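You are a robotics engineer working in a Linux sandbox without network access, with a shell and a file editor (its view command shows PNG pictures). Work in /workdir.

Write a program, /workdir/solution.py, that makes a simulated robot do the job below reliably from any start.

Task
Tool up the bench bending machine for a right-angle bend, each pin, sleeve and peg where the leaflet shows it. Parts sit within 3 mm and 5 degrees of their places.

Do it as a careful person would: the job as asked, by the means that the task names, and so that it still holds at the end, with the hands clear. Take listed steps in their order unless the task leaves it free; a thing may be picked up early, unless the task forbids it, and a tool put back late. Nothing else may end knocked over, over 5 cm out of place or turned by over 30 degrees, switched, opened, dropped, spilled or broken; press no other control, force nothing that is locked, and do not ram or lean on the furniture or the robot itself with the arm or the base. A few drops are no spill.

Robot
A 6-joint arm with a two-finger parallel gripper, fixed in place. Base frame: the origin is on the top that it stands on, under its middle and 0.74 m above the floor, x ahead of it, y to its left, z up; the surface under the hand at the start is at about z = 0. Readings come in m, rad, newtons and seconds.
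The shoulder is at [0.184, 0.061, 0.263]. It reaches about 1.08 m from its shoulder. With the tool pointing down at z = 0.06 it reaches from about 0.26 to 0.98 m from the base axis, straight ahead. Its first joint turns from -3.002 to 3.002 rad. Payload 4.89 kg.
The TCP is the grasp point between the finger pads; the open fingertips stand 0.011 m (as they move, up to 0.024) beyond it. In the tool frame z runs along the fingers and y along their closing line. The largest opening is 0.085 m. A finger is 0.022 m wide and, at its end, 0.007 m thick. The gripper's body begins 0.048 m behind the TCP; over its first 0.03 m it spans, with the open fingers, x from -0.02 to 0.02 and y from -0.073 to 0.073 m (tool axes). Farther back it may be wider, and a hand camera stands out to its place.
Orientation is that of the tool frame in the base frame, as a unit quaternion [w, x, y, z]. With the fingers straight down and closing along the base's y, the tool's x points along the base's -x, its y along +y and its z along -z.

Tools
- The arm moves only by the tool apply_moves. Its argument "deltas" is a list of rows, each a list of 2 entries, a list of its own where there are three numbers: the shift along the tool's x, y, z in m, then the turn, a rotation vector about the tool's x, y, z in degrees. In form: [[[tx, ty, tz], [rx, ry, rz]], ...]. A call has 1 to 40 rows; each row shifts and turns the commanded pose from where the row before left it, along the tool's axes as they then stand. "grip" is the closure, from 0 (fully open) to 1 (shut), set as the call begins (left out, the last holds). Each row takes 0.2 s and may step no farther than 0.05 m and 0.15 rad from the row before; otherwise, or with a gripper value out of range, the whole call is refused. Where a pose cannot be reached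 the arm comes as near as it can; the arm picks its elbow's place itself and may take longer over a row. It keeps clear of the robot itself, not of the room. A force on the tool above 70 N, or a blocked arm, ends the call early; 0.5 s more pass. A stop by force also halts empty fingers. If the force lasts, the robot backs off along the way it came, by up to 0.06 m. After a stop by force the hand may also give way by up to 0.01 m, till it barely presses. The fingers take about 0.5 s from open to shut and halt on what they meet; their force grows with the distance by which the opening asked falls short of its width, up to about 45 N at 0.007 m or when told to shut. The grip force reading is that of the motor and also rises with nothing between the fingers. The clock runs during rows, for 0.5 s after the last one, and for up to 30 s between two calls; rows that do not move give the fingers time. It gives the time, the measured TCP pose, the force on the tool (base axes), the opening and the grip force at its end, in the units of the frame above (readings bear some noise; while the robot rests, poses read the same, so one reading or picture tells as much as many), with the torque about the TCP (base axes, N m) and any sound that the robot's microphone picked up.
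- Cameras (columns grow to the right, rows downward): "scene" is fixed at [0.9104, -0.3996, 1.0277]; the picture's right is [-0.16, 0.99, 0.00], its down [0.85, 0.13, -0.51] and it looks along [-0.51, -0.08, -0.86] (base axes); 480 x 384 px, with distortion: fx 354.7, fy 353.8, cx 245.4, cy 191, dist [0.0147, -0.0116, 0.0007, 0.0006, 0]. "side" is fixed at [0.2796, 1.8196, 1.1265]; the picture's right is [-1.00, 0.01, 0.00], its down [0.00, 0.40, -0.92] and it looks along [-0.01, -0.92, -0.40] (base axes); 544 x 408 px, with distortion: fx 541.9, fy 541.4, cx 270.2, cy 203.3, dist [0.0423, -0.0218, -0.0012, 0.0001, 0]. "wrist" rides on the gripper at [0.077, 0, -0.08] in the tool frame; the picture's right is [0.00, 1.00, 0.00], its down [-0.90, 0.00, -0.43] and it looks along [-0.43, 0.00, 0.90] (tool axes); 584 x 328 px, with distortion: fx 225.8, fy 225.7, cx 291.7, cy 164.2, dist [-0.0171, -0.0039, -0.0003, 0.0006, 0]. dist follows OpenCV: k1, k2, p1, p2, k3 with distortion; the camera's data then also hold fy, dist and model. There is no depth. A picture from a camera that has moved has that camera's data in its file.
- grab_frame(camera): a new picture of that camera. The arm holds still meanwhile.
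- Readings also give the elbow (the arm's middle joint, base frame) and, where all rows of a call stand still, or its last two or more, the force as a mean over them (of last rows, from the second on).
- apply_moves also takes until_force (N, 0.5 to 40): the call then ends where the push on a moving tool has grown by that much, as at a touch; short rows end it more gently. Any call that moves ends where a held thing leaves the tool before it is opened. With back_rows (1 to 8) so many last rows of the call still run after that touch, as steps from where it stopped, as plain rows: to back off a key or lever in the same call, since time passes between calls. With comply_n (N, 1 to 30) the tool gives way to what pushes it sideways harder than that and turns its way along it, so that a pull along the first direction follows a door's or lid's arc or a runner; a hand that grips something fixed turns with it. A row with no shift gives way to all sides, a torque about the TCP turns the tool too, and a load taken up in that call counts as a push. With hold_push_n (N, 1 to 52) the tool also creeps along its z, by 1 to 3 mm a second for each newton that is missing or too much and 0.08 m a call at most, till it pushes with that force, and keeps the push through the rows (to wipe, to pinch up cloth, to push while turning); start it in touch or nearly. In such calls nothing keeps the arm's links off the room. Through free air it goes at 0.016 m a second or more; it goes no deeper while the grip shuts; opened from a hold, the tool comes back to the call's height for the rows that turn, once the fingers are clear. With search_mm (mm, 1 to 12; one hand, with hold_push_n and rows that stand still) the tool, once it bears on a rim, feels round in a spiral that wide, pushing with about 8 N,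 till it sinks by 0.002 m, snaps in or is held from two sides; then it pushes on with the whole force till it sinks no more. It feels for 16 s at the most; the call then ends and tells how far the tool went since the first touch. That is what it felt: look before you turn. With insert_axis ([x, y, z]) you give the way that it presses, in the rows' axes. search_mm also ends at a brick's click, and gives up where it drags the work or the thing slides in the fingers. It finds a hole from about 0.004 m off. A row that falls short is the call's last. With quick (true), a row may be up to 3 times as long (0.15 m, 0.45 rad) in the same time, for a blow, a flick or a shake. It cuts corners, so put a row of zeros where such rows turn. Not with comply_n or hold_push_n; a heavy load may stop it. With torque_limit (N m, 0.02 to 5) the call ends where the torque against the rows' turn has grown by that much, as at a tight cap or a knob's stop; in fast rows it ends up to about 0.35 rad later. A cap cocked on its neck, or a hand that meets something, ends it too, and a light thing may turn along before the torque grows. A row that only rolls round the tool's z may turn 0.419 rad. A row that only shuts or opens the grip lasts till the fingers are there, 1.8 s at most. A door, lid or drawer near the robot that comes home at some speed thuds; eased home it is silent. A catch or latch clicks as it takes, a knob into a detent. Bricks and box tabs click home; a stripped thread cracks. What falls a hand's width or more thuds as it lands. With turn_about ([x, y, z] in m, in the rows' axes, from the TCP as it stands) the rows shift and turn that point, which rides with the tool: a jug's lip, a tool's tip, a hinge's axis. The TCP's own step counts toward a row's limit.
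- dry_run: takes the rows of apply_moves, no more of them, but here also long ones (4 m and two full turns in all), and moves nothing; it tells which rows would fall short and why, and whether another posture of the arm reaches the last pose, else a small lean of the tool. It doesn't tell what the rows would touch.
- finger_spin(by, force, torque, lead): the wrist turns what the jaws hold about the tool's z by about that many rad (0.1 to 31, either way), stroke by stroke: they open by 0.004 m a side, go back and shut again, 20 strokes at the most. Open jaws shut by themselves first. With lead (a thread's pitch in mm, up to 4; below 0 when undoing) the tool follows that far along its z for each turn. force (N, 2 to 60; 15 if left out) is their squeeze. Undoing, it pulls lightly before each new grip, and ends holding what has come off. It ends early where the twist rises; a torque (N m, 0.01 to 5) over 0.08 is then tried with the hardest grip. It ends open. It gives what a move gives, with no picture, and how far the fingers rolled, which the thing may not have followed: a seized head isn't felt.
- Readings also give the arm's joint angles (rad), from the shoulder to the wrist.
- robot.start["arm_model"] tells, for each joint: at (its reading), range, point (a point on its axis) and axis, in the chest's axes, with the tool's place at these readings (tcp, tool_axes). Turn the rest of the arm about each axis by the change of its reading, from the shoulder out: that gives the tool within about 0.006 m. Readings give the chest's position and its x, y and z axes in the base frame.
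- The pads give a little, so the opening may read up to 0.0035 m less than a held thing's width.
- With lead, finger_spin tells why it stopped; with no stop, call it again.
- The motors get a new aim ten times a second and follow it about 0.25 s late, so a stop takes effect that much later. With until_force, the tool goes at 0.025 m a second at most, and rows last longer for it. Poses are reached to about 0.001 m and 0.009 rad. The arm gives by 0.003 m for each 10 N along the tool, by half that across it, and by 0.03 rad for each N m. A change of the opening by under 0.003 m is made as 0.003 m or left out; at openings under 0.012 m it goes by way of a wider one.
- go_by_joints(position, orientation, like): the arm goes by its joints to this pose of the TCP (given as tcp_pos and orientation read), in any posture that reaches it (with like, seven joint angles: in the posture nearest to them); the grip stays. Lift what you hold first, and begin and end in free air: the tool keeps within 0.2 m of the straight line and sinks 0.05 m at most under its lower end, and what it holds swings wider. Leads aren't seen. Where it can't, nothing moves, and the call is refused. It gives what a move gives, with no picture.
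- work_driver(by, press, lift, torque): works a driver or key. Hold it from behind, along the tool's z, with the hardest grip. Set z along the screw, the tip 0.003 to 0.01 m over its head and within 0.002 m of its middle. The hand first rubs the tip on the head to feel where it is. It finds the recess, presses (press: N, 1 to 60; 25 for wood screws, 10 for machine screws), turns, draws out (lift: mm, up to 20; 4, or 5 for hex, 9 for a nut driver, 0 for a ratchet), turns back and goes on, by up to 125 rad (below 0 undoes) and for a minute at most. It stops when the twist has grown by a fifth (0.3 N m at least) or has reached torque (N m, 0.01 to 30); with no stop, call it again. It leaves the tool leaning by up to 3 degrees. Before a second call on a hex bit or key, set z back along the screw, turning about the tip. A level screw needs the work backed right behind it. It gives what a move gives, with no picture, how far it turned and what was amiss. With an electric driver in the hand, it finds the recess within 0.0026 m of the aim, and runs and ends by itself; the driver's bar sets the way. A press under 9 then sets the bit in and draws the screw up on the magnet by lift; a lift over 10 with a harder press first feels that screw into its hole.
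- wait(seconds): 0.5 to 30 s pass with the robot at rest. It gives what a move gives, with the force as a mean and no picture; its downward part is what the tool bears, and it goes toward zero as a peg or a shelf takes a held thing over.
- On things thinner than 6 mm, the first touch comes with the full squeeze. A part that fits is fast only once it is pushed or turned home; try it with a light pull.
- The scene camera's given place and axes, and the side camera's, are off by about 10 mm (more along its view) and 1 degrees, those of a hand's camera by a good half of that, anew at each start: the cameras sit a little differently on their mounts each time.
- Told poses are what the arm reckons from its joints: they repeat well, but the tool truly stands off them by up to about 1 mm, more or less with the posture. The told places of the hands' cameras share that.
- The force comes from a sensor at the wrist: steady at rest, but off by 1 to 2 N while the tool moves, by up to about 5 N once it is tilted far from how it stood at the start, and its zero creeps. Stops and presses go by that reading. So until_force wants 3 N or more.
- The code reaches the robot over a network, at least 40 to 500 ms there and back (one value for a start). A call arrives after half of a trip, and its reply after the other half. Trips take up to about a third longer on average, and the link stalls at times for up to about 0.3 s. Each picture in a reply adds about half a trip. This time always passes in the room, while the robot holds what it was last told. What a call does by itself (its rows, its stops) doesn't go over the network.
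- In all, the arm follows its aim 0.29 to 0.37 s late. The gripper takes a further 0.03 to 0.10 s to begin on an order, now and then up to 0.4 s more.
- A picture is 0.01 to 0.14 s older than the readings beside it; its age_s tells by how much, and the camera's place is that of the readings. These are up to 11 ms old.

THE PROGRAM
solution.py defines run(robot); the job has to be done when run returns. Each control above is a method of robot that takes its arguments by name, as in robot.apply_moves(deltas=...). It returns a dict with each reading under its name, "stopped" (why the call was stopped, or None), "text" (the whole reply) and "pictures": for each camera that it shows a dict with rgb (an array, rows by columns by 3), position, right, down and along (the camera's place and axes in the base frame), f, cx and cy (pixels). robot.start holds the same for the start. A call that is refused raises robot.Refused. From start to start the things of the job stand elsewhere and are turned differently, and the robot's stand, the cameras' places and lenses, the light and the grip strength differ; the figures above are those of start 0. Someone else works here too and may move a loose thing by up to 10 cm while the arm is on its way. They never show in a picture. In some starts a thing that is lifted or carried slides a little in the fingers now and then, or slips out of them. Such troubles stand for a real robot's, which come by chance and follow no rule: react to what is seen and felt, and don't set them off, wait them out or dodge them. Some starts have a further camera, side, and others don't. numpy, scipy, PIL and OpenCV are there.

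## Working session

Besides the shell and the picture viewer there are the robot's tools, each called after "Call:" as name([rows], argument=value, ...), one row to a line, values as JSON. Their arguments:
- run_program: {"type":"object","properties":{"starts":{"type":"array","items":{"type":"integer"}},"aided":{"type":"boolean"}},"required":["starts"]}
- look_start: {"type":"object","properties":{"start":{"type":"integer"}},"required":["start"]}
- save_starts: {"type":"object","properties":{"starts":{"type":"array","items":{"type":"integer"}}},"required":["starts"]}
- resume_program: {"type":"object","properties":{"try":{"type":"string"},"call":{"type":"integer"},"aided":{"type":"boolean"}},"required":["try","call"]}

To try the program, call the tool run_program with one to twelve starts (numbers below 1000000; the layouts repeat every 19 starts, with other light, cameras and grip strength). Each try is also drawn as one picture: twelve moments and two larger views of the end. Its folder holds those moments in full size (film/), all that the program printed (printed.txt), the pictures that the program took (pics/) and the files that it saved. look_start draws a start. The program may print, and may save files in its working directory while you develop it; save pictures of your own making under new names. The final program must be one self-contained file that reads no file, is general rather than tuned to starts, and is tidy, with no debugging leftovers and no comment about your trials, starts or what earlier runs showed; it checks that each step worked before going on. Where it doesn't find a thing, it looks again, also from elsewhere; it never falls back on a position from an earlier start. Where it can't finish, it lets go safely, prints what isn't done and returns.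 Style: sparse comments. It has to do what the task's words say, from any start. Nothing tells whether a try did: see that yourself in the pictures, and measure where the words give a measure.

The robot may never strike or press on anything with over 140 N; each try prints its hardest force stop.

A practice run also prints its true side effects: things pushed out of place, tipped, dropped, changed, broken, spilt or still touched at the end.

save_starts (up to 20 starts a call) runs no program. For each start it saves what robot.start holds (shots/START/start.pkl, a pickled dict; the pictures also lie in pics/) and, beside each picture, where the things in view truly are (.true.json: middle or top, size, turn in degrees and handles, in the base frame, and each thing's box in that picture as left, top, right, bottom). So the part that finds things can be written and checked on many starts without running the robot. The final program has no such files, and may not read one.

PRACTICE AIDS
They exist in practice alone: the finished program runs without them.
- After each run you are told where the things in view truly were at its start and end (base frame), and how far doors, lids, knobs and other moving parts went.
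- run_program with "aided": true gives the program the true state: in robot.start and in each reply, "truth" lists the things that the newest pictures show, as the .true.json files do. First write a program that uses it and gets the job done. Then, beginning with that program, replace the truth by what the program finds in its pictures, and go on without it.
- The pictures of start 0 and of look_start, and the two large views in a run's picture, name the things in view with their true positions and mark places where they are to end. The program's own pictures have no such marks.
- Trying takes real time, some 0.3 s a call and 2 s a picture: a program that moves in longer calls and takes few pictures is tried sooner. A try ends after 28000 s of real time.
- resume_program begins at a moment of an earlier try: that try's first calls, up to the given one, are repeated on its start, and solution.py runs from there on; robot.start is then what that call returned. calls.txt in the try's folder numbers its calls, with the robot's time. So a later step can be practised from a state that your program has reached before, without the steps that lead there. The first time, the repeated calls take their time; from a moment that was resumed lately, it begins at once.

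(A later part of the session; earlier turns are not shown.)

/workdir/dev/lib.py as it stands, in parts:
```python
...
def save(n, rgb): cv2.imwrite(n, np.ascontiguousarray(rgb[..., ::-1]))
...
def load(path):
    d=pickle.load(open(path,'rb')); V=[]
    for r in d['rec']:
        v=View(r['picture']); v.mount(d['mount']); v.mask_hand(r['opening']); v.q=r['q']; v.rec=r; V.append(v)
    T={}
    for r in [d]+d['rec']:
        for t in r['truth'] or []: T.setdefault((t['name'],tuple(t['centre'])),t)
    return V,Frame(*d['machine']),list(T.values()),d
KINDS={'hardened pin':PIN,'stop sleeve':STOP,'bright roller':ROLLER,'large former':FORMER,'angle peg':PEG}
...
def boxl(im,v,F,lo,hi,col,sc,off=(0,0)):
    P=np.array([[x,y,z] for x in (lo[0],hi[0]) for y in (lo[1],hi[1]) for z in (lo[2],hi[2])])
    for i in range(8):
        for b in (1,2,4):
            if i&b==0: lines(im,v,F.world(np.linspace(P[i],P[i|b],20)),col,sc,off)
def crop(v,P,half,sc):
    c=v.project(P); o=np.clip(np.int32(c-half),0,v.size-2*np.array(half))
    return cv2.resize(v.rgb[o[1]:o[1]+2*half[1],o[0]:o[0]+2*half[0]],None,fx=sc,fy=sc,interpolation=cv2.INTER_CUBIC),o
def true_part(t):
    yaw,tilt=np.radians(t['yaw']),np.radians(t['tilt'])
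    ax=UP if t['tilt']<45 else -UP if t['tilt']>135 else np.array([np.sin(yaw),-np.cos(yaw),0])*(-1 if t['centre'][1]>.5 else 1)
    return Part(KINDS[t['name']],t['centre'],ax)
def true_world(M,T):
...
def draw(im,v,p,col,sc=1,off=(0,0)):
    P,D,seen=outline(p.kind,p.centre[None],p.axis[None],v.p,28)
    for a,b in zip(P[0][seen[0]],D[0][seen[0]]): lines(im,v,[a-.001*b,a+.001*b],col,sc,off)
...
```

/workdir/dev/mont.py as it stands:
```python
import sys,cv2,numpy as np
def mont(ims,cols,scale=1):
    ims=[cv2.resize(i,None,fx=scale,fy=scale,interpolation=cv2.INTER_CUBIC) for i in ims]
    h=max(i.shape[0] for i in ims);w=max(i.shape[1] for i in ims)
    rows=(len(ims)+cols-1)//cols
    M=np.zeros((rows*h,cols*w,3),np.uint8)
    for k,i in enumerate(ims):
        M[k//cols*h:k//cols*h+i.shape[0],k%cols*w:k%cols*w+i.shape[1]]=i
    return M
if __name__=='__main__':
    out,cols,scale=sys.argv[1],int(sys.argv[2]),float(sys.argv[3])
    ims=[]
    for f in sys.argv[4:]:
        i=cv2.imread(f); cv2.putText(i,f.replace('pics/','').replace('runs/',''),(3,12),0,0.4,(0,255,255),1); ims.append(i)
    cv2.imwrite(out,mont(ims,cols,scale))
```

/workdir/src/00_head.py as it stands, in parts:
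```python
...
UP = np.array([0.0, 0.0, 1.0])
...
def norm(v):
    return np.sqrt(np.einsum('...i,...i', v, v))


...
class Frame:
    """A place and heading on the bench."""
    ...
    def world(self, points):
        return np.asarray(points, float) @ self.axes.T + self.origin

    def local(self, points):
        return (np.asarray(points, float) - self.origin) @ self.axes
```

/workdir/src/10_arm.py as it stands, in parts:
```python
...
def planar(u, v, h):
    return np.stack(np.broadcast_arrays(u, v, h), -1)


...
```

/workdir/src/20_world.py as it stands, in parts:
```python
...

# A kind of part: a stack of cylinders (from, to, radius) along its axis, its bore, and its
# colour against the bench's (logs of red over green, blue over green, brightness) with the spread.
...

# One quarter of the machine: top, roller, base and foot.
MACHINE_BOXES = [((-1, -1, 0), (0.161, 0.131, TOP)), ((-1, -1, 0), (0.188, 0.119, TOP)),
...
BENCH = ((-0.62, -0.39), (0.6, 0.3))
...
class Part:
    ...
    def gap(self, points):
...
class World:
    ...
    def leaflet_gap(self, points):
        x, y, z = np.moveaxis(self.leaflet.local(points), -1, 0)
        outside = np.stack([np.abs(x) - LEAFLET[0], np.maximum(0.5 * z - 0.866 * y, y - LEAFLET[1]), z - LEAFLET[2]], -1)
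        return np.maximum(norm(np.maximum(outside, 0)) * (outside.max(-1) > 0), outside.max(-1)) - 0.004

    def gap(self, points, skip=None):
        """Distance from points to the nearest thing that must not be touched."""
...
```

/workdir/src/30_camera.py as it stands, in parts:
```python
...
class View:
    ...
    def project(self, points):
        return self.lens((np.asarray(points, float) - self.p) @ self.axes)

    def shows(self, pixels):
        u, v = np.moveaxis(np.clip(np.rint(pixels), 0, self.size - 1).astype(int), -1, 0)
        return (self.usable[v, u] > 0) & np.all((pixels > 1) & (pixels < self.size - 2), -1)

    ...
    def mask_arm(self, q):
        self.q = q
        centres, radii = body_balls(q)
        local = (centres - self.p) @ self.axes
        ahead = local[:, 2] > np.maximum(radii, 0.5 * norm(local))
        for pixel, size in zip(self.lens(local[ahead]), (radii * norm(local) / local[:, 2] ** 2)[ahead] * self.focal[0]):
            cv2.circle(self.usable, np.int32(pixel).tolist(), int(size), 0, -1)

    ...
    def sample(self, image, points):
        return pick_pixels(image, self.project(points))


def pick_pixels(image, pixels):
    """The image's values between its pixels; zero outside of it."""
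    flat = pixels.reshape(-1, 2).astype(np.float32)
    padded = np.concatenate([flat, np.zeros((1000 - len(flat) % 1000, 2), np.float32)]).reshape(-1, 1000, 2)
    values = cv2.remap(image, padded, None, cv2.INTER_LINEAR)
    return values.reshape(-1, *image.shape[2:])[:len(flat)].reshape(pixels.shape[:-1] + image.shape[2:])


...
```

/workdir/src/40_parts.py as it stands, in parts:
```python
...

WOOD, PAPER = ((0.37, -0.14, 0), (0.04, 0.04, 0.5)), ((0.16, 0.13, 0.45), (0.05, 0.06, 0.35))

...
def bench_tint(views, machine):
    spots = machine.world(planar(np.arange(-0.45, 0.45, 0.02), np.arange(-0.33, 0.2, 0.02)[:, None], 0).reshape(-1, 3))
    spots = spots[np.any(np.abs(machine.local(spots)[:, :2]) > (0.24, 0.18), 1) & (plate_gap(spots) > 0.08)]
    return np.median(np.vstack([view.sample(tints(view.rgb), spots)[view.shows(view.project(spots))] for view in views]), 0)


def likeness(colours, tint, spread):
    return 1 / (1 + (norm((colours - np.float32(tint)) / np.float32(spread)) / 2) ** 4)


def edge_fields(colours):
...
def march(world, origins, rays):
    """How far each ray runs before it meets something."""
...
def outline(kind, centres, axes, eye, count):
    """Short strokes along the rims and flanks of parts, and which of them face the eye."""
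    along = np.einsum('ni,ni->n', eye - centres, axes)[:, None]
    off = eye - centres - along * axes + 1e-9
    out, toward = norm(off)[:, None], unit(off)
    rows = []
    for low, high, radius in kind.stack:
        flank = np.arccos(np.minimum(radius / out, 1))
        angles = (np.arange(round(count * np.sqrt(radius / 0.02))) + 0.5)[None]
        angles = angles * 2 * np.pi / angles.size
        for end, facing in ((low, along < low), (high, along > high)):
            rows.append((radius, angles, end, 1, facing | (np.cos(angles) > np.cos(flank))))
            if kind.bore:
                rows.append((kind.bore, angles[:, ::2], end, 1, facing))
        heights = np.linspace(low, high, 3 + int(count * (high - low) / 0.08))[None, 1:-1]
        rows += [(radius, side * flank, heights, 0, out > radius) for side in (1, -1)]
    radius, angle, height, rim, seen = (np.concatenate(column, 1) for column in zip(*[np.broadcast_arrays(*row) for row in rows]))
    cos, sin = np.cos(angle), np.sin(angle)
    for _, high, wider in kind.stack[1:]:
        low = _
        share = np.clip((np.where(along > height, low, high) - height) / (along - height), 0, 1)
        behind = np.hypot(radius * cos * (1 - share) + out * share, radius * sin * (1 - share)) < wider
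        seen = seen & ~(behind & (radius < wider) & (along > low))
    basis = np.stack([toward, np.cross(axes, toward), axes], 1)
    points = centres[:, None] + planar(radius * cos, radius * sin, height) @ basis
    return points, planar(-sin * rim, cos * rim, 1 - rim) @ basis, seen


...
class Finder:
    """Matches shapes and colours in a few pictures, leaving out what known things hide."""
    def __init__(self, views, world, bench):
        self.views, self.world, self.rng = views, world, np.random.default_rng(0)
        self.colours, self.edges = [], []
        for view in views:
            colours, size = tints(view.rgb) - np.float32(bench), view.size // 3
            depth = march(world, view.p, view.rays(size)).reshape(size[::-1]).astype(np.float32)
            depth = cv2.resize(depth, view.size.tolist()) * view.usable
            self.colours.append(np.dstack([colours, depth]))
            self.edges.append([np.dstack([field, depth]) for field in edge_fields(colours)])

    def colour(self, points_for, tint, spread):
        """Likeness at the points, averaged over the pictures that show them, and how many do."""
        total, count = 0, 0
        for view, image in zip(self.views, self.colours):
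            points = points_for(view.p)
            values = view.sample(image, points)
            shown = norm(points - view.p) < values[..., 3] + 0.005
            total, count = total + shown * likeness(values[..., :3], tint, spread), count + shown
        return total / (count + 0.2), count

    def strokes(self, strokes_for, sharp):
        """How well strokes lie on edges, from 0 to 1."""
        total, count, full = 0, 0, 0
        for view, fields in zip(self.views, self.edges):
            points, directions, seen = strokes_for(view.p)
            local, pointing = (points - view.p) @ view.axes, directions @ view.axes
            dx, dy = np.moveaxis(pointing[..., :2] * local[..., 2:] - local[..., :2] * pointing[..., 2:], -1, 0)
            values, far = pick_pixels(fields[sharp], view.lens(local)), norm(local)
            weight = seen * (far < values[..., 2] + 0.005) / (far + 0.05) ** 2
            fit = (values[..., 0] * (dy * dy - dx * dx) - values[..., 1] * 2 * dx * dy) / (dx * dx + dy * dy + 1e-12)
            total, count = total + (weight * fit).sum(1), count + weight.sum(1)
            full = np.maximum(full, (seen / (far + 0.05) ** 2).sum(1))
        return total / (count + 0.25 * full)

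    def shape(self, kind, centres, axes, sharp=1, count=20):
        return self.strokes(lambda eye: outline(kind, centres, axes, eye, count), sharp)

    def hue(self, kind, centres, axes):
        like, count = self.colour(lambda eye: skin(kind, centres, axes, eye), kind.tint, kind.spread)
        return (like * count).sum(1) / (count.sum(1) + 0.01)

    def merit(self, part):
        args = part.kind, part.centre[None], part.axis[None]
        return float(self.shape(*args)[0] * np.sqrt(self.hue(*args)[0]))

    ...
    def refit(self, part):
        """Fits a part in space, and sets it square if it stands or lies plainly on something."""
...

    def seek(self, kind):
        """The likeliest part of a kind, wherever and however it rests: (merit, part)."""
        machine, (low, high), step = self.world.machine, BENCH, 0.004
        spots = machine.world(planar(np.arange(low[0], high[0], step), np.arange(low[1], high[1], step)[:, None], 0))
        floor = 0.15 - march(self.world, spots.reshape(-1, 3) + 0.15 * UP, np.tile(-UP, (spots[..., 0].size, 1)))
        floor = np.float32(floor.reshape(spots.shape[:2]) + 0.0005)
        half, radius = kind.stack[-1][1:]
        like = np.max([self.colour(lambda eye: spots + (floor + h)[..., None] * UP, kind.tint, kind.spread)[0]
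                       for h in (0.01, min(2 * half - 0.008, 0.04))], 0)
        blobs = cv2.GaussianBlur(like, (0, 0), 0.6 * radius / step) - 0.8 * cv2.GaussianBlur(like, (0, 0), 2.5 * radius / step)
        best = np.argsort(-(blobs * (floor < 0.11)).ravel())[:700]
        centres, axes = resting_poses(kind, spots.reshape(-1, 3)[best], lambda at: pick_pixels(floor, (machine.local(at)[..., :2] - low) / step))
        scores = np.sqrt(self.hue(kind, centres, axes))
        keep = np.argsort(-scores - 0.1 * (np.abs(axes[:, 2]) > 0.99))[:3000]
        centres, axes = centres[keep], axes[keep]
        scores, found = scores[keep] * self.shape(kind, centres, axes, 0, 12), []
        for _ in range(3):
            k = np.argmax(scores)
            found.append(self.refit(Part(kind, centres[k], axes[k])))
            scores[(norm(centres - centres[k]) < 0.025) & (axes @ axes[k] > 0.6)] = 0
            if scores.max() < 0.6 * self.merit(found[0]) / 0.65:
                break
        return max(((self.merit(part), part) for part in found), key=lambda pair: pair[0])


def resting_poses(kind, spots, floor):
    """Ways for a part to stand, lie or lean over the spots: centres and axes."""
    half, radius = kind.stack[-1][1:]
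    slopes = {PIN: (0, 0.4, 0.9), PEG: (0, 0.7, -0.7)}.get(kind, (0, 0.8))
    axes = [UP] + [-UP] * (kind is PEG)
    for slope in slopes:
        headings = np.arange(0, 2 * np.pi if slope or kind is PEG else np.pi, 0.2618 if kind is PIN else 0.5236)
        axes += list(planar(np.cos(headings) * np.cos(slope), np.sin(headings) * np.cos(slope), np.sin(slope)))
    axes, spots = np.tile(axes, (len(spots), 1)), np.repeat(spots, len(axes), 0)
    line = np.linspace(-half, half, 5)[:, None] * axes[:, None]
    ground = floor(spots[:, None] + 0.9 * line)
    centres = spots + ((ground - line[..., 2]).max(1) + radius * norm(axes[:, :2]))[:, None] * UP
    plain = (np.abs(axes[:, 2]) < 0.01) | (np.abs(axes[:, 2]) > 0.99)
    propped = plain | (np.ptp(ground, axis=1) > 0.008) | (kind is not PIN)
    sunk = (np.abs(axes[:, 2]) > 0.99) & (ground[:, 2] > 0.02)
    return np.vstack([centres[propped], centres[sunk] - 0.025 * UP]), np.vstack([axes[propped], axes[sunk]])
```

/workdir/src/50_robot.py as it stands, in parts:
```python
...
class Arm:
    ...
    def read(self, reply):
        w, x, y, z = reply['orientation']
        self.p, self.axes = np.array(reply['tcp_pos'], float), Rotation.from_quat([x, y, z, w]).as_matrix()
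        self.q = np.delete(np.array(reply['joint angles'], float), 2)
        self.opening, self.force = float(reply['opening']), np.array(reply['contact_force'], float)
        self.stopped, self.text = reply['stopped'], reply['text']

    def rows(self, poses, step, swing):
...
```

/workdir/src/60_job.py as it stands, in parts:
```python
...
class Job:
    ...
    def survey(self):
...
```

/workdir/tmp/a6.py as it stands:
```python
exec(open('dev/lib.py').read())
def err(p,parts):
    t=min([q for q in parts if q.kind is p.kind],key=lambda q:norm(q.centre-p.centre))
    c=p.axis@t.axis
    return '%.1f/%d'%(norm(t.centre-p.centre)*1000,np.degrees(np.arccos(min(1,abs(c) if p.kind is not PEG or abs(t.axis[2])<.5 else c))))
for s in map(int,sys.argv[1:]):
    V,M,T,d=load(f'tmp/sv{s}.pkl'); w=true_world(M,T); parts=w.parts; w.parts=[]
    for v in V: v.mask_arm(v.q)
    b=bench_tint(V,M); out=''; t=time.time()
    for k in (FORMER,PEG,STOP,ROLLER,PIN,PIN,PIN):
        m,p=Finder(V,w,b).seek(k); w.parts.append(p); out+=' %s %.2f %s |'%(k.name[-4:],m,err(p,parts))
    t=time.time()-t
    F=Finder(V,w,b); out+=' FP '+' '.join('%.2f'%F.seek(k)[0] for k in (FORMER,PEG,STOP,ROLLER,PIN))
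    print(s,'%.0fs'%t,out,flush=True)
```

View /workdir/tmp/m.png

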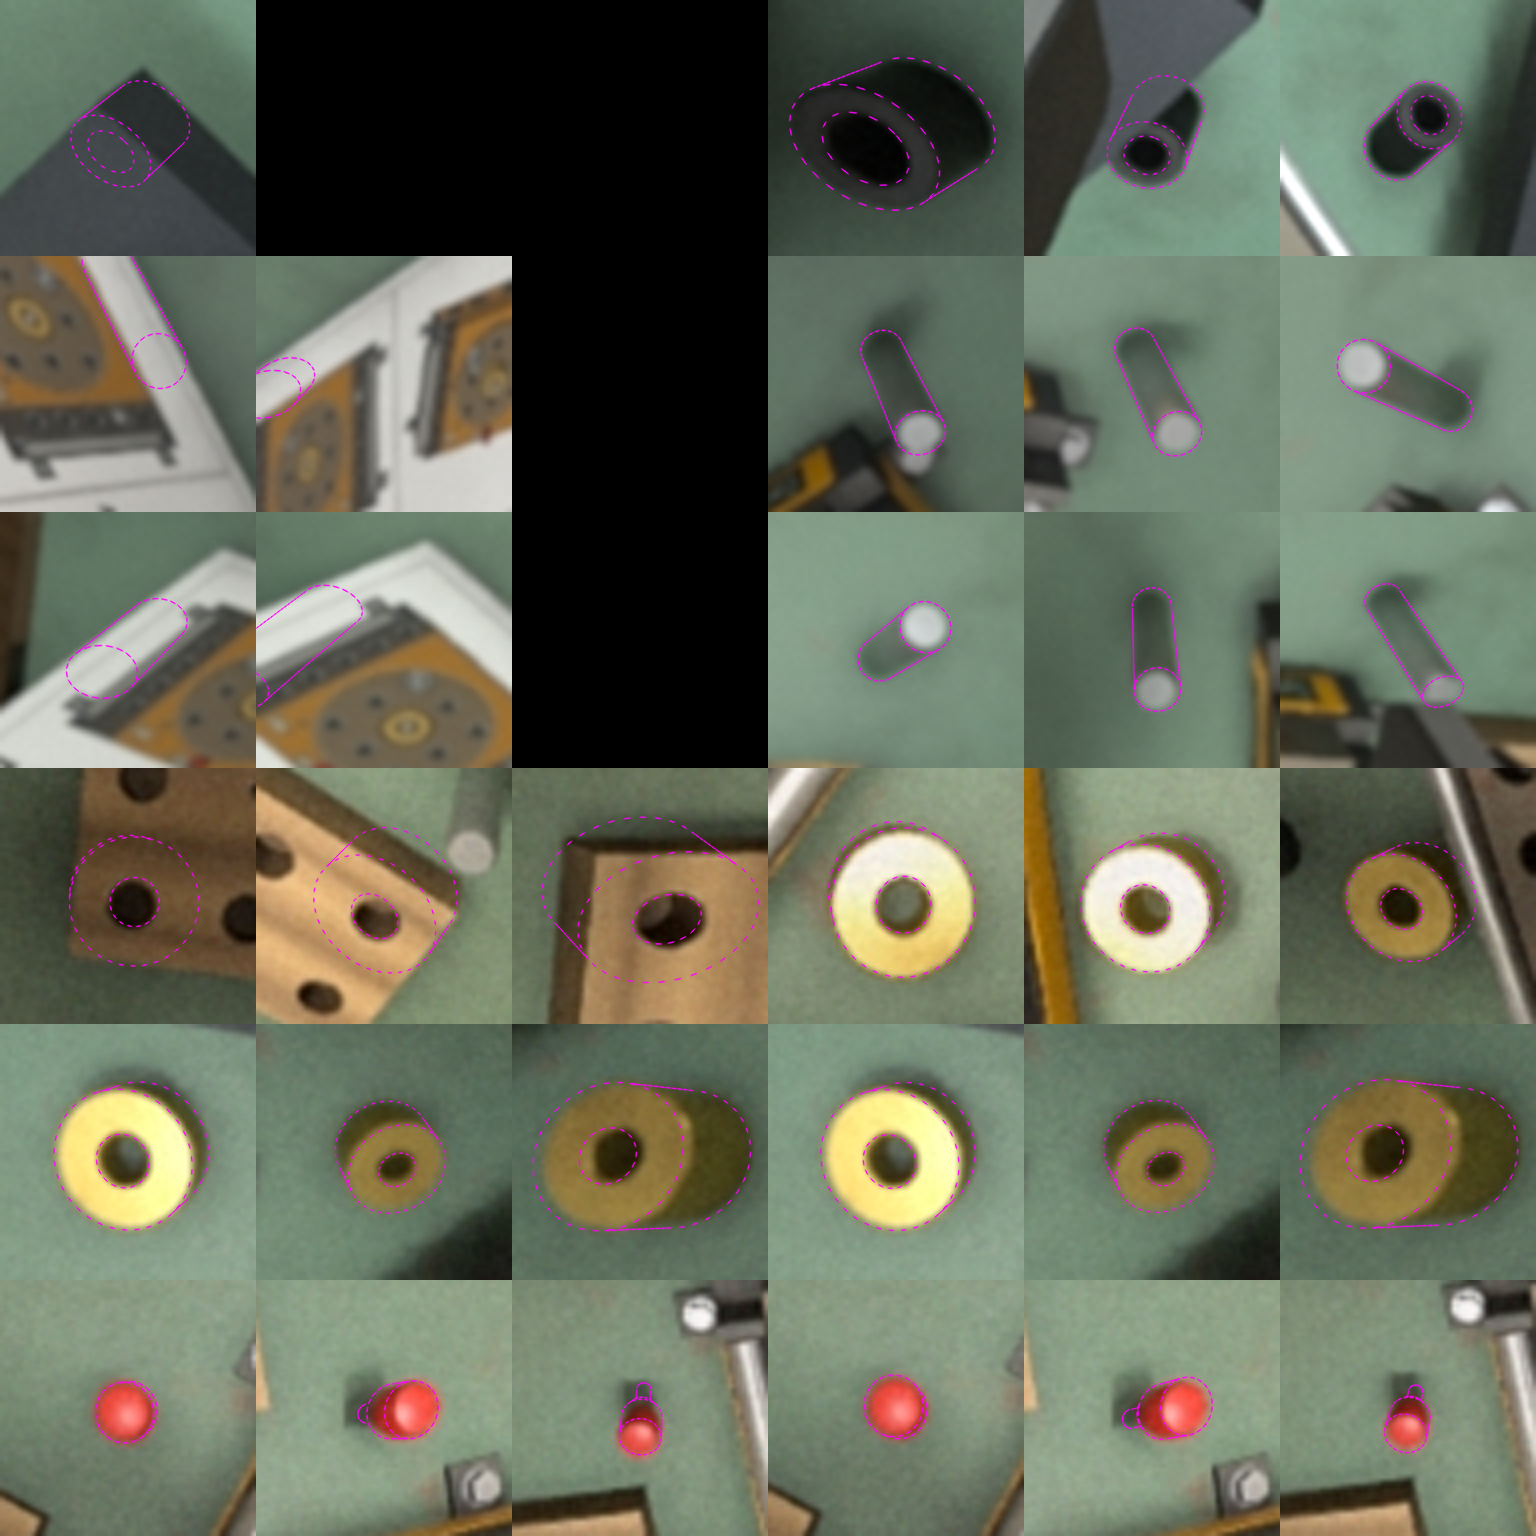

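```bash
cd /workdir && cat > tmp/a8.py <<'E'
exec(open('dev/lib.py').read())
ims=[]
V,M,T,d=load('runs/015_start18/survey.pkl')
for v in [v for v in V if v.rec['tag'] in('entry','held','placed')][-3:]:
    t=[t for t in v.rec['truth'] if t['name']=='angle peg'][0]; p=true_part(t)
    if abs(p.axis[2])<.5 and v.sample(v.rgb,p.centre+.015*p.axis)[1]>v.sample(v.rgb,p.centre-.015*p.axis)[1]: p.axis=-p.axis
    im,o=crop(v,p.centre,(50,50),5); im=im.copy(); ims.append(im.copy()); draw(im,v,p,(0,255,255),5,o); ims.append(im)
ims=[ims[i] for i in (0,1,3,5)]
V,M,T,d=load('tmp/sv0.pkl'); big=[]
for v in V:
    if v.shows(v.project([.15,.11,.1])) or v.shows(v.project([.15,-.2,.1])):
        im=v.rgb.copy(); boxl(im,v,Frame(0,0,0),(-0.12, -0.215, 0.057), (0.15, 0.11, 0.104),(255,255,0),1); big.append(im)
a=mont(ims,4,0.876); b=mont(big[:3],3)
save('tmp/m.png',np.vstack([a[:,:1752],b[:,:1752]]))
E
python3 tmp/a8.py
```

```text
(no output)
```

View /workdir/tmp/m.png

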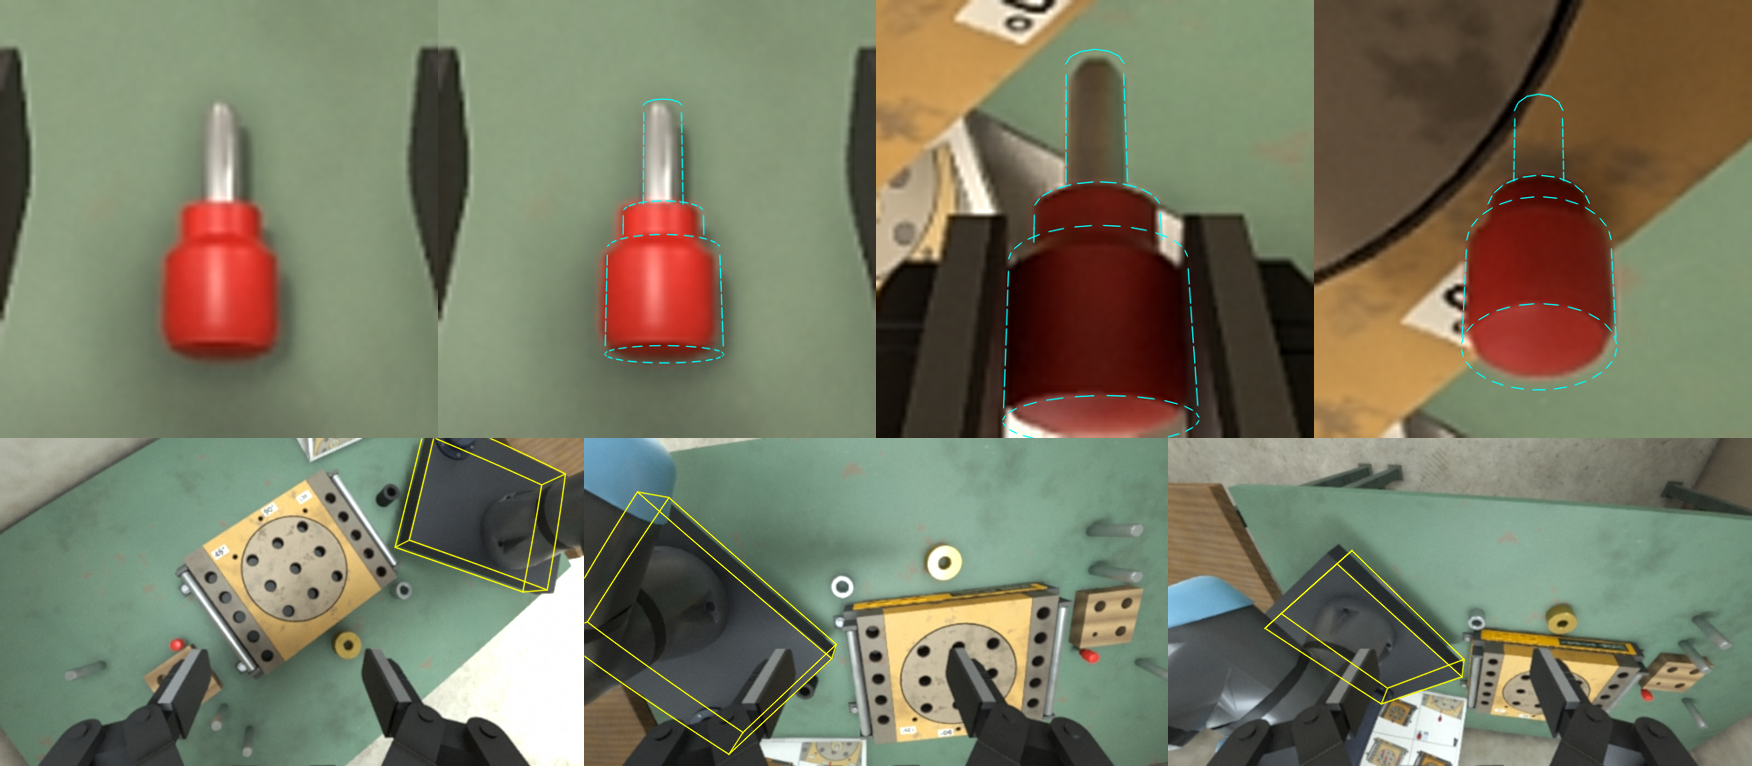

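```bash
cd /workdir && python3 - <<'E'
p='src/20_world.py'; s=open(p).read()
old=s[s.index("# A kind of part"):s.index("# One quarter")]
new='''# A kind of part: a stack of cylinders (from, to, radius) along its axis, its bore, the rounding of its edges.
# Its tint is told against the bench's, as logs of red over green, blue over green and brightness.
Kind = namedtuple('Kind', 'name stack bore fillet tint')
Tint = namedtuple('Tint', 'middle spread glare')
PIN = Kind('pin', ((-0.039, 0.039, 0.010),), 0, 0.0015, Tint((0.15, 0.08, 0), (0.055, 0.09, 0.7), 0.7))
STOP = Kind('stop sleeve', ((-0.019, 0.019, 0.019),), 0.011, 0.001, Tint((0.17, 0.12, -0.65), (0.05, 0.06, 0.3), 0))
ROLLER = Kind('bright roller', ((-0.015, 0.015, 0.019),), 0.011, 0.001, Tint((0.15, 0.13, 0.3), (0.05, 0.07, 0.35), 0.7))
FORMER = Kind('large former', ((-0.015, 0.015, 0.029),), 0.011, 0.001, Tint((0.29, -0.38, 0.2), (0.07, 0.11, 0.7), 0.6))
PEG = Kind('angle peg', ((-0.024, -0.002, 0.004), (-0.002, 0.005, 0.008), (0.005, 0.024, 0.011)), 0, 0.0035,
           Tint((1.1, 0.07, 0), (0.3, 0.15, 0.9), 0))

'''
s=s.replace(old,new); open(p,'w').write(s)
p='src/40_parts.py'; s=open(p).read()
s=s.replace('''WOOD, PAPER = ((0.37, -0.14, 0), (0.04, 0.04, 0.5)), ((0.16, 0.13, 0.45), (0.05, 0.06, 0.35))''','''WOOD = Tint((0.37, -0.14, 0), (0.04, 0.04, 0.5), 0)
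PAPER = Tint((0.16, 0.13, 0.45), (0.05, 0.06, 0.35), 1)
BARE = Tint((0, 0, 0), (0.04, 0.04, 1), 0)''')
s=s.replace('''def likeness(colours, tint, spread):
    return 1 / (1 + (norm((colours - np.float32(tint)) / np.float32(spread)) / 2) ** 4)

''','')
old=s[s.index("    rows = []\n    for low, high, radius in kind.stack:"):s.index("    basis = np.stack([toward")]
new='''    rows = []
    for low, high, radius in kind.stack:
        flank, fillet = np.arccos(np.minimum(radius / out, 1)), kind.fillet * (radius / kind.stack[-1][2] > 0.9 or radius < 0.005)
        angles = np.linspace(0, 2 * np.pi, round(count * np.sqrt(radius / 0.02)), endpoint=False)[None] + 0.1
        for end, sign in ((low, -1), (high, 1)):
            flat, steep = out * np.cos(angles) - radius, (along - end) * sign
            slope = np.where(flat * steep < 0, np.arctan2(np.abs(flat), np.abs(steep)), np.pi / 4)
            rows.append((radius - fillet * (1 - np.cos(slope)), angles, end - sign * fillet * (1 - np.sin(slope)), 1, (flat > 0) | (steep > 0)))
            if kind.bore:
                rows.append((kind.bore, angles[:, ::2], end, 1, steep > 0))
        heights = np.linspace(low, high, 3 + int(count * (high - low) / 0.08))[None, 1:-1]
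        rows += [(radius, side * flank, heights, 0, out > radius) for side in (1, -1)]
    radius, angle, height, rim, seen = (np.hstack(column) for column in zip(*[np.broadcast_arrays(*row) for row in rows]))
    cos, sin = np.cos(angle), np.sin(angle)
    for low, high, wider in kind.stack[1:]:
        share = np.clip((low - height) / (along - height), 0, 1)
        behind = np.hypot(radius * cos * (1 - share) + out * share, radius * sin * (1 - share)) < wider - 0.0005
        seen &= ~(behind & (height < low + 1e-6) & (along > low))
'''
s=s.replace(old,new)
s=s.replace('''            self.colours.append(np.dstack([colours, depth]))''','''            self.colours.append(np.dstack([colours, depth]))
            self.glare.append(np.float32(view.rgb[..., 1] > 232))''')
s=s.replace("self.colours, self.edges = [], []","self.colours, self.glare, self.edges = [], [], []")
old=s[s.index("    def colour(self"):s.index("    def strokes(self")]
new='''    def colour(self, points_for, tint):
        """Likeness at the points, averaged over the pictures that show them, and how many do."""
        total, count = 0, 0
        for view, image, glare in zip(self.views, self.colours, self.glare):
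            points = points_for(view.p)
            pixels = view.project(points)
            values = pick_pixels(image, pixels)
            like = 1 / (1 + (norm((values[..., :3] - tint.middle) / tint.spread) / 2) ** 4)
            shown = norm(points - view.p) < values[..., 3] + 0.005
            total, count = total + shown * np.maximum(like, tint.glare * pick_pixels(glare, pixels)), count + shown
        return total / (count + 0.2), count

'''
s=s.replace(old,new).replace("kind.tint, kind.spread","kind.tint")
open(p,'w').write(s)
E
cat > tmp/a9.py <<'E'
exec(open('dev/lib.py').read())
from collections import defaultdict
R=defaultdict(list)
for s in (4,10,12,5,16,11,18,14):
    V,M,T,d=load(f'runs/015_start{s}/survey.pkl'); b=bench_tint(V[:10],M); w=true_world(M,T); w.parts=[]
    for v in V:
        if v.rec['tag'] not in('entry','machine','placed'): continue
        F=None
        for t in v.rec['truth']:
            if t['name'] not in KINDS or t['tilt']: continue
            p=true_part(t)
            if norm(p.centre-v.p)>.22 or not v.shows(v.project(p.centre)) or (p.kind is PIN and p.centre[2]>.05): continue
            F=F or Finder([v],w,b); row=[]
            sh=np.stack(np.meshgrid(*[np.arange(-.0015,.0016,.0003)]*2,[0]),-1).reshape(-1,3)
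            for c in (0,.001,.002,.003,.004,.005):
                row.append(F.shape(p.kind._replace(fillet=c),p.centre+sh,np.tile(p.axis,(len(sh),1)),1,28).max())
            for c in (.0105,.011,.0115,.012,.0125):
                row.append(F.shape(p.kind._replace(bore=c),p.centre+sh,np.tile(p.axis,(len(sh),1)),1,28).max() if p.kind.bore else 0)
            R[p.kind.name].append(row)
for k,r in R.items(): print(k,len(r),np.mean(r,0).round(3))
E
python3 tmp/a9.py
cat > tmp/a10.py <<'E'
exec(open('dev/lib.py').read())
for s in (11,18,5,12,4):
    V,M,T,d=load(f'runs/015_start{s}/survey.pkl'); V=V[:15]; b=bench_tint(V[:10],M); w=true_world(M,T); w.parts=[]
    for v in V: v.mask_arm(v.q)
    F=Finder(V,w,b)
    for f in F.edges:
        for g in f: g[...,2]=(g[...,2]>0)*2
    out=[]
    for ax,vals,a,b_ in ((0,np.arange(.13,.17,.002),-.19,.09),(0,np.arange(-.14,-.1,.002),-.19,.09),(1,np.arange(.09,.14,.002),-.1,.13),(1,np.arange(-.235,-.19,.002),-.1,.13)):
        zs=np.arange(.09,.115,.002); G=np.stack(np.meshgrid(vals,zs),-1).reshape(-1,2); t=np.linspace(a,b_,20)
        P=planar(G[:,:1],t,G[:,1:]) if ax==0 else planar(t,G[:,:1],G[:,1:]); D=0*P+np.eye(3)[1-ax]
        sc=F.strokes(lambda e:(P,D,P[...,0]<9),1); out.append((G[sc.argmax()].round(3).tolist(),round(sc.max(),2)))
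    print(s,out)
E
python3 tmp/a10.py | sed 's/np.float64//g'
```

```text
pin 32 [0.344 0.356 0.365 0.377 0.385 0.39  0.    0.    0.    0.    0.   ]
large former 18 [0.446 0.456 0.461 0.451 0.432 0.411 0.454 0.456 0.464 0.462 0.441]
stop sleeve 24 [0.386 0.401 0.411 0.415 0.415 0.408 0.397 0.401 0.402 0.399 0.376]
bright roller 17 [0.406 0.425 0.431 0.426 0.411 0.392 0.424 0.425 0.428 0.421 0.393]
angle peg 5 [0.388 0.409 0.432 0.455 0.47  0.474 0.    0.    0.    0.    0.   ]
11 [([0.152, 0.102], (0.6)), ([-0.126, 0.112], (0.21)), ([0.132, 0.096], (0.4)), ([-0.215, 0.1], (0.65))]
18 [([0.15, 0.1], (0.52)), ([-0.128, 0.108], (0.24)), ([0.09, 0.09], (0.0)), ([-0.217, 0.102], (0.66))]
5 [([0.15, 0.104], (0.54)), ([-0.116, 0.108], (0.25)), ([0.09, 0.09], (0.0)), ([-0.215, 0.104], (0.48))]
12 [([0.15, 0.102], (0.48)), ([-0.11, 0.092], (0.02)), ([0.13, 0.102], (0.46)), ([-0.215, 0.102], (0.53))]
4 [([0.15, 0.102], (0.49)), ([-0.118, 0.102], (0.2)), ([0.09, 0.09], (0.0)), ([-0.217, 0.102], (0.63))]
```

```bash
cd /workdir && python3 - <<'E'
p='src/20_world.py'; s=open(p).read()
s=s.replace("0.010),), 0, 0.0015,","0.010),), 0, 0.002,").replace("0.011, 0.001, Tint","0.0115, 0.002, Tint").replace(", 0, 0.0035,",", 0, 0.0045,")
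open(p,'w').write(s)
p='src/10_arm.py'; s=open(p).read()
s=s.replace("(-0.12, -0.215, 0.057), (0.15, 0.11, 0.104)","(-0.125, -0.216, 0.057), (0.151, 0.132, 0.103)"); open(p,'w').write(s)
p='src/40_parts.py'; s=open(p).read()
old=s[s.index("    def seek(self"):]
new='''    def seek(self, kind):
        """The likeliest part of a kind, wherever and however it rests: (merit, part)."""
        world, (low, high), step = self.world, BENCH, 0.004
        spots = bench_grid(world.machine, step)
        floor = 0.15 - march(world, spots.reshape(-1, 3) + 0.15 * UP, np.tile(-UP, (spots[..., 0].size, 1)))
        floor = np.float32(floor.reshape(spots.shape[:2]) + 0.0005)
        half, radius = kind.stack[-1][1:]
        like = np.max([self.colour(lambda eye: spots + (floor + h)[..., None] * UP, kind.tint)[0]
                       for h in (0.01, min(2 * half - 0.008, 0.04))], 0)
        blobs = cv2.GaussianBlur(like, (0, 0), 0.6 * radius / step) - 0.8 * cv2.GaussianBlur(like, (0, 0), 2.5 * radius / step)
        blobs *= floor < 0.11
        if world.leaflet:
            blobs *= world.leaflet_gap(spots) > 0.002
        best = np.argsort(-blobs.ravel())[:800]
        centres, axes = resting_poses(kind, spots.reshape(-1, 3)[best],
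                                      lambda at: pick_pixels(floor, (world.machine.local(at)[..., :2] - low) / step))
        scores = np.sqrt(self.hue(kind, centres, axes)) * self.vacant(kind, centres)
        keep = np.argsort(-scores * (1 + 0.2 * (np.abs(axes[:, 2]) > 0.99)))[:3000]
        centres, axes = centres[keep], axes[keep]
        scores, found = scores[keep] * self.shape(kind, centres, axes, 0, 12), []
        enough = 0.65 * scores.max()
        while len(found) < 4 and scores.max() >= enough:
            k = np.argmax(scores)
            found.append(self.refit(Part(kind, centres[k], axes[k])))
            scores[(norm(centres - centres[k]) < 0.025) & (axes @ axes[k] > 0.6)] = -1
        return max(((self.merit(part), part) for part in found), key=lambda pair: pair[0])

    def vacant(self, kind, centres):
        """Whether a part of this kind can have its middle there, given the parts already known."""
        gaps = [part.gap(centres) for part in self.world.parts if bool(part.kind.bore) == bool(kind.bore) or part.kind is PEG]
        return np.min(gaps + [np.ones(len(centres))], 0) > 0.005


def bench_grid(machine, step):
    (x0, y0), (x1, y1) = BENCH
    return machine.world(planar(np.arange(x0, x1, step), np.arange(y0, y1, step)[:, None], 0))


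def resting_poses(kind, spots, floor):
    """Ways for a part to stand, lie or lean over the spots: centres and axes."""
    half, radius = kind.stack[-1][1:]
    slopes = {PIN: (0, 0.4, 0.9), PEG: (0, 0.7, -0.7)}.get(kind, (0, 0.8))
    axes = [UP] + [-UP] * (kind is PEG)
    for slope in slopes:
        headings = np.arange(0, 2 * np.pi if slope or kind is PEG else np.pi, 0.2618 if kind is PIN else 0.5236)
        axes += list(planar(np.cos(headings) * np.cos(slope), np.sin(headings) * np.cos(slope), np.sin(slope)))
    axes, spots = np.tile(axes, (len(spots), 1)), np.repeat(spots, len(axes), 0)
    line = np.linspace(-half, half, 5)[:, None] * axes[:, None]
    ground = floor(spots[:, None] + 0.9 * line)
    centres = spots + ((ground - line[..., 2]).max(1) + radius * norm(axes[:, :2]))[:, None] * UP
    plain = (np.abs(axes[:, 2]) < 0.01) | (np.abs(axes[:, 2]) > 0.99)
    propped = plain | (np.ptp(ground, axis=1) > 0.008) | (kind is not PIN)
    sunk = (np.abs(axes[:, 2]) > 0.99) & (ground[:, 2] > (0.1 if kind.bore else 0.02))
    depth = 0.048 if kind.bore else 0.025
    return np.vstack([centres[propped], centres[sunk] - depth * UP]), np.vstack([axes[propped], axes[sunk]])
'''
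s=s.replace(old,new)
s=s.replace("return float(self.shape(*args)[0] * np.sqrt(self.hue(*args)[0]))","return float(self.shape(*args)[0] * np.sqrt(self.hue(*args)[0]) * self.vacant(*args[:2])[0])")
s=s.replace("for part in self.world.parts if bool(part.kind.bore) == bool(kind.bore) or part.kind is PEG]","for part in self.world.parts if not (kind.bore and part.kind is PIN)]")
open(p,'w').write(s)
E
sed -i '/^def err/,+3d' tmp/a6.py
export OMP_NUM_THREADS=1 OPENBLAS_NUM_THREADS=1; (python3 tmp/a6.py 0 2 4 6 8 10 12 14 16 18 25 > tmp/o1 2>&1 &  python3 tmp/a6.py 1 3 5 7 9 11 13 15 17 19 31 > tmp/o2 2>&1; wait); cat tmp/o1 tmp/o2
```

```text
0 17s  rmer 0.50 0.6/0 |  peg 0.46 1.1/0 | eeve 0.32 389.4/86 | ller 0.43 0.2/0 | pin 0.44 268.2/8 | pin 0.39 0.7/0 | pin 0.37 0.3/0 | FP 0.14 0.00 0.15 0.19 0.32
2 19s  rmer 0.52 0.4/0 |  peg 0.54 0.6/0 | eeve 0.48 1.1/0 | ller 0.47 1.2/0 | pin 0.45 824.3/22 | pin 0.37 2.4/3 | pin 0.36 0.7/0 | FP 0.29 0.20 0.28 0.17 0.34
4 17s  rmer 0.54 1.0/0 |  peg 0.21 1.7/0 | eeve 0.47 3.2/5 | ller 0.51 0.4/0 | pin 0.41 1.0/0 | pin 0.37 456.8/89 | pin 0.31 131.2/89 | FP 0.23 0.08 0.18 0.18 0.31
6 13s  rmer 0.46 0.8/0 |  peg 0.53 0.4/0 | eeve 0.47 0.9/0 | ller 0.46 0.8/0 | pin 0.43 0.7/0 | pin 0.43 0.6/0 | pin 0.41 0.6/0 | FP 0.33 0.11 0.21 0.25 0.33
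8 18s  rmer 0.54 0.9/0 |  peg 0.47 0.6/0 | eeve 0.50 0.7/0 | ller 0.47 0.3/0 | pin 0.33 0.3/0 | pin 0.32 413.1/89 | pin 0.32 0.4/0 | FP 0.23 0.16 0.24 0.17 0.30
10 20s  rmer 0.53 0.3/0 |  peg 0.24 0.4/0 | eeve 0.23 363.7/9 | ller 0.47 0.1/0 | pin 0.39 0.8/0 | pin 0.38 6.0/11 | pin 0.33 422.5/89 | FP 0.18 0.11 0.20 0.18 0.31
12 17s  rmer 0.45 1.3/0 |  peg 0.32 0.8/5 | eeve 0.43 1.2/0 | ller 0.45 0.7/0 | pin 0.28 452.4/89 | pin 0.26 451.1/89 | pin 0.26 392.7/70 | FP 0.24 0.15 0.17 0.17 0.19
14 17s  rmer 0.53 1.7/0 |  peg 0.45 0.8/0 | eeve 0.51 1.8/0 | ller 0.41 0.8/0 | pin 0.31 1.2/0 | pin 0.30 1.3/0 | pin 0.23 530.0/31 | FP 0.11 0.00 0.11 0.27 0.23
16 16s  rmer 0.52 1.2/0 |  peg 0.41 0.7/0 | eeve 0.50 1.2/0 | ller 0.45 1.3/0 | pin 0.34 0.9/0 | pin 0.35 135.0/87 | pin 0.33 197.5/83 | FP 0.19 0.00 0.27 0.19 0.32
18 16s  rmer 0.55 1.1/0 |  peg 0.32 1.4/1 | eeve 0.57 0.8/0 | ller 0.49 0.7/0 | pin 0.41 671.9/33 | pin 0.38 647.0/32 | pin 0.38 1.0/0 | FP 0.17 0.11 0.20 0.26 0.29
25 18s  rmer 0.54 1.1/0 |  peg 0.55 1.5/0 | eeve 0.54 0.9/0 | ller 0.45 1.0/0 | pin 0.37 0.9/0 | pin 0.35 1.6/0 | pin 0.33 0.6/0 | FP 0.25 0.14 0.00 0.14 0.29
1 18s  rmer 0.48 1.5/0 |  peg 0.48 0.5/0 | eeve 0.47 1.6/0 | ller 0.45 1.0/0 | pin 0.32 0.3/0 | pin 0.29 0.2/0 | pin 0.27 729.6/38 | FP 0.24 0.23 0.19 0.13 0.26
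3 17s  rmer 0.55 0.2/0 |  peg 0.56 0.1/0 | eeve 0.45 1.0/0 | ller 0.44 0.6/0 | pin 0.38 0.8/0 | pin 0.37 0.4/0 | pin 0.36 0.3/0 | FP 0.29 0.15 0.34 0.27 0.38
5 15s  rmer 0.53 1.4/0 |  peg 0.45 1.7/0 | eeve 0.49 1.8/0 | ller 0.41 2.0/0 | pin 0.34 2.1/0 | pin 0.34 1.4/0 | pin 0.34 806.8/35 | FP 0.23 0.18 0.23 0.19 0.31
7 13s  rmer 0.52 0.8/0 |  peg 0.45 0.4/0 | eeve 0.48 0.7/0 | ller 0.45 0.8/0 | pin 0.32 189.3/89 | pin 0.25 153.2/83 | pin 0.24 812.3/72 | FP 0.18 0.15 0.20 0.23 0.26
9 16s  rmer 0.49 0.7/0 |  peg 0.46 0.7/0 | eeve 0.49 0.9/0 | ller 0.51 0.2/0 | pin 0.46 1.6/0 | pin 0.39 0.8/0 | pin 0.38 1.0/0 | FP 0.20 0.12 0.19 0.15 0.29
11 14s  rmer 0.54 0.8/0 |  peg 0.48 2.1/0 | eeve 0.50 1.2/0 | ller 0.52 0.9/0 | pin 0.40 796.3/35 | pin 0.40 763.7/38 | pin 0.39 0.6/0 | FP 0.13 0.12 0.25 0.16 0.38
13 17s  rmer 0.54 0.9/0 |  peg 0.53 2.1/0 | eeve 0.51 0.4/0 | ller 0.53 0.6/0 | pin 0.36 778.8/39 | pin 0.36 754.6/39 | pin 0.31 0.6/0 | FP 0.14 0.10 0.16 0.23 0.27
15 14s  rmer 0.54 1.2/0 |  peg 0.53 0.6/0 | eeve 0.29 323.5/54 | ller 0.46 1.0/0 | pin 0.41 0.7/0 | pin 0.40 0.5/0 | pin 0.39 0.3/0 | FP 0.18 0.00 0.24 0.15 0.25
17 22s  rmer 0.50 0.6/0 |  peg 0.32 1.1/0 | eeve 0.46 2.7/1 | ller 0.38 0.8/0 | pin 0.32 0.6/0 | pin 0.31 0.5/0 | pin 0.30 0.5/0 | FP 0.14 0.11 0.00 0.17 0.22
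19 16s  rmer 0.50 1.4/0 |  peg 0.47 0.7/0 | eeve 0.19 379.1/82 | ller 0.45 1.3/0 | pin 0.43 0.8/0 | pin 0.38 1.6/0 | pin 0.36 1.3/0 | FP 0.00 0.16 0.20 0.14 0.33
31 21s  rmer 0.47 0.9/0 |  peg 0.26 2.7/0 | eeve 0.18 138.4/15 | ller 0.44 0.8/0 | pin 0.33 1.9/0 | pin 0.21 426.0/86 | pin 0.23 505.0/35 | FP 0.21 0.18 0.53 0.12 0.25
```

```bash
cd /workdir && cat > tmp/a11.py <<'E'
exec(open('dev/lib.py').read())
ims=[]
for s,kind in ((0,STOP),(15,STOP),(7,PIN),(12,PIN)):
    V,M,T,d=load(f'tmp/sv{s}.pkl'); w=true_world(M,T); parts=w.parts; w.parts=[p for p in parts if p.kind is not kind]
    for v in V: v.mask_arm(v.q)
    self=Finder(V,w,bench_tint(V,M)); world=w; step=.004
    spots = bench_grid(world.machine, step)
    floor = 0.15 - march(world, spots.reshape(-1, 3) + 0.15 * UP, np.tile(-UP, (spots[..., 0].size, 1)))
    floor = np.float32(floor.reshape(spots.shape[:2]) + 0.0005)
    half, radius = kind.stack[-1][1:]
    like = np.max([self.colour(lambda eye: spots + (floor + h)[..., None] * UP, kind.tint)[0] for h in (0.01, min(2 * half - 0.008, 0.04))], 0)
    blobs = cv2.GaussianBlur(like, (0, 0), 0.6 * radius / step) - 0.8 * cv2.GaussianBlur(like, (0, 0), 2.5 * radius / step)
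    for a in (like,blobs*2):
        im=cv2.resize(np.uint8(np.clip(np.dstack([a]*3),0,1)*255),None,fx=2.5,fy=2.5)
        for p in parts:
            if p.kind is kind: cv2.circle(im,np.int32((M.local(p.centre)[:2]-BENCH[0])/step*2.5).tolist(),16,(255,0,0),1)
        ims.append(im[::-1])
save('tmp/m.png',mont(ims,2))
E
python3 tmp/a11.py
```

```text
(no output)
```

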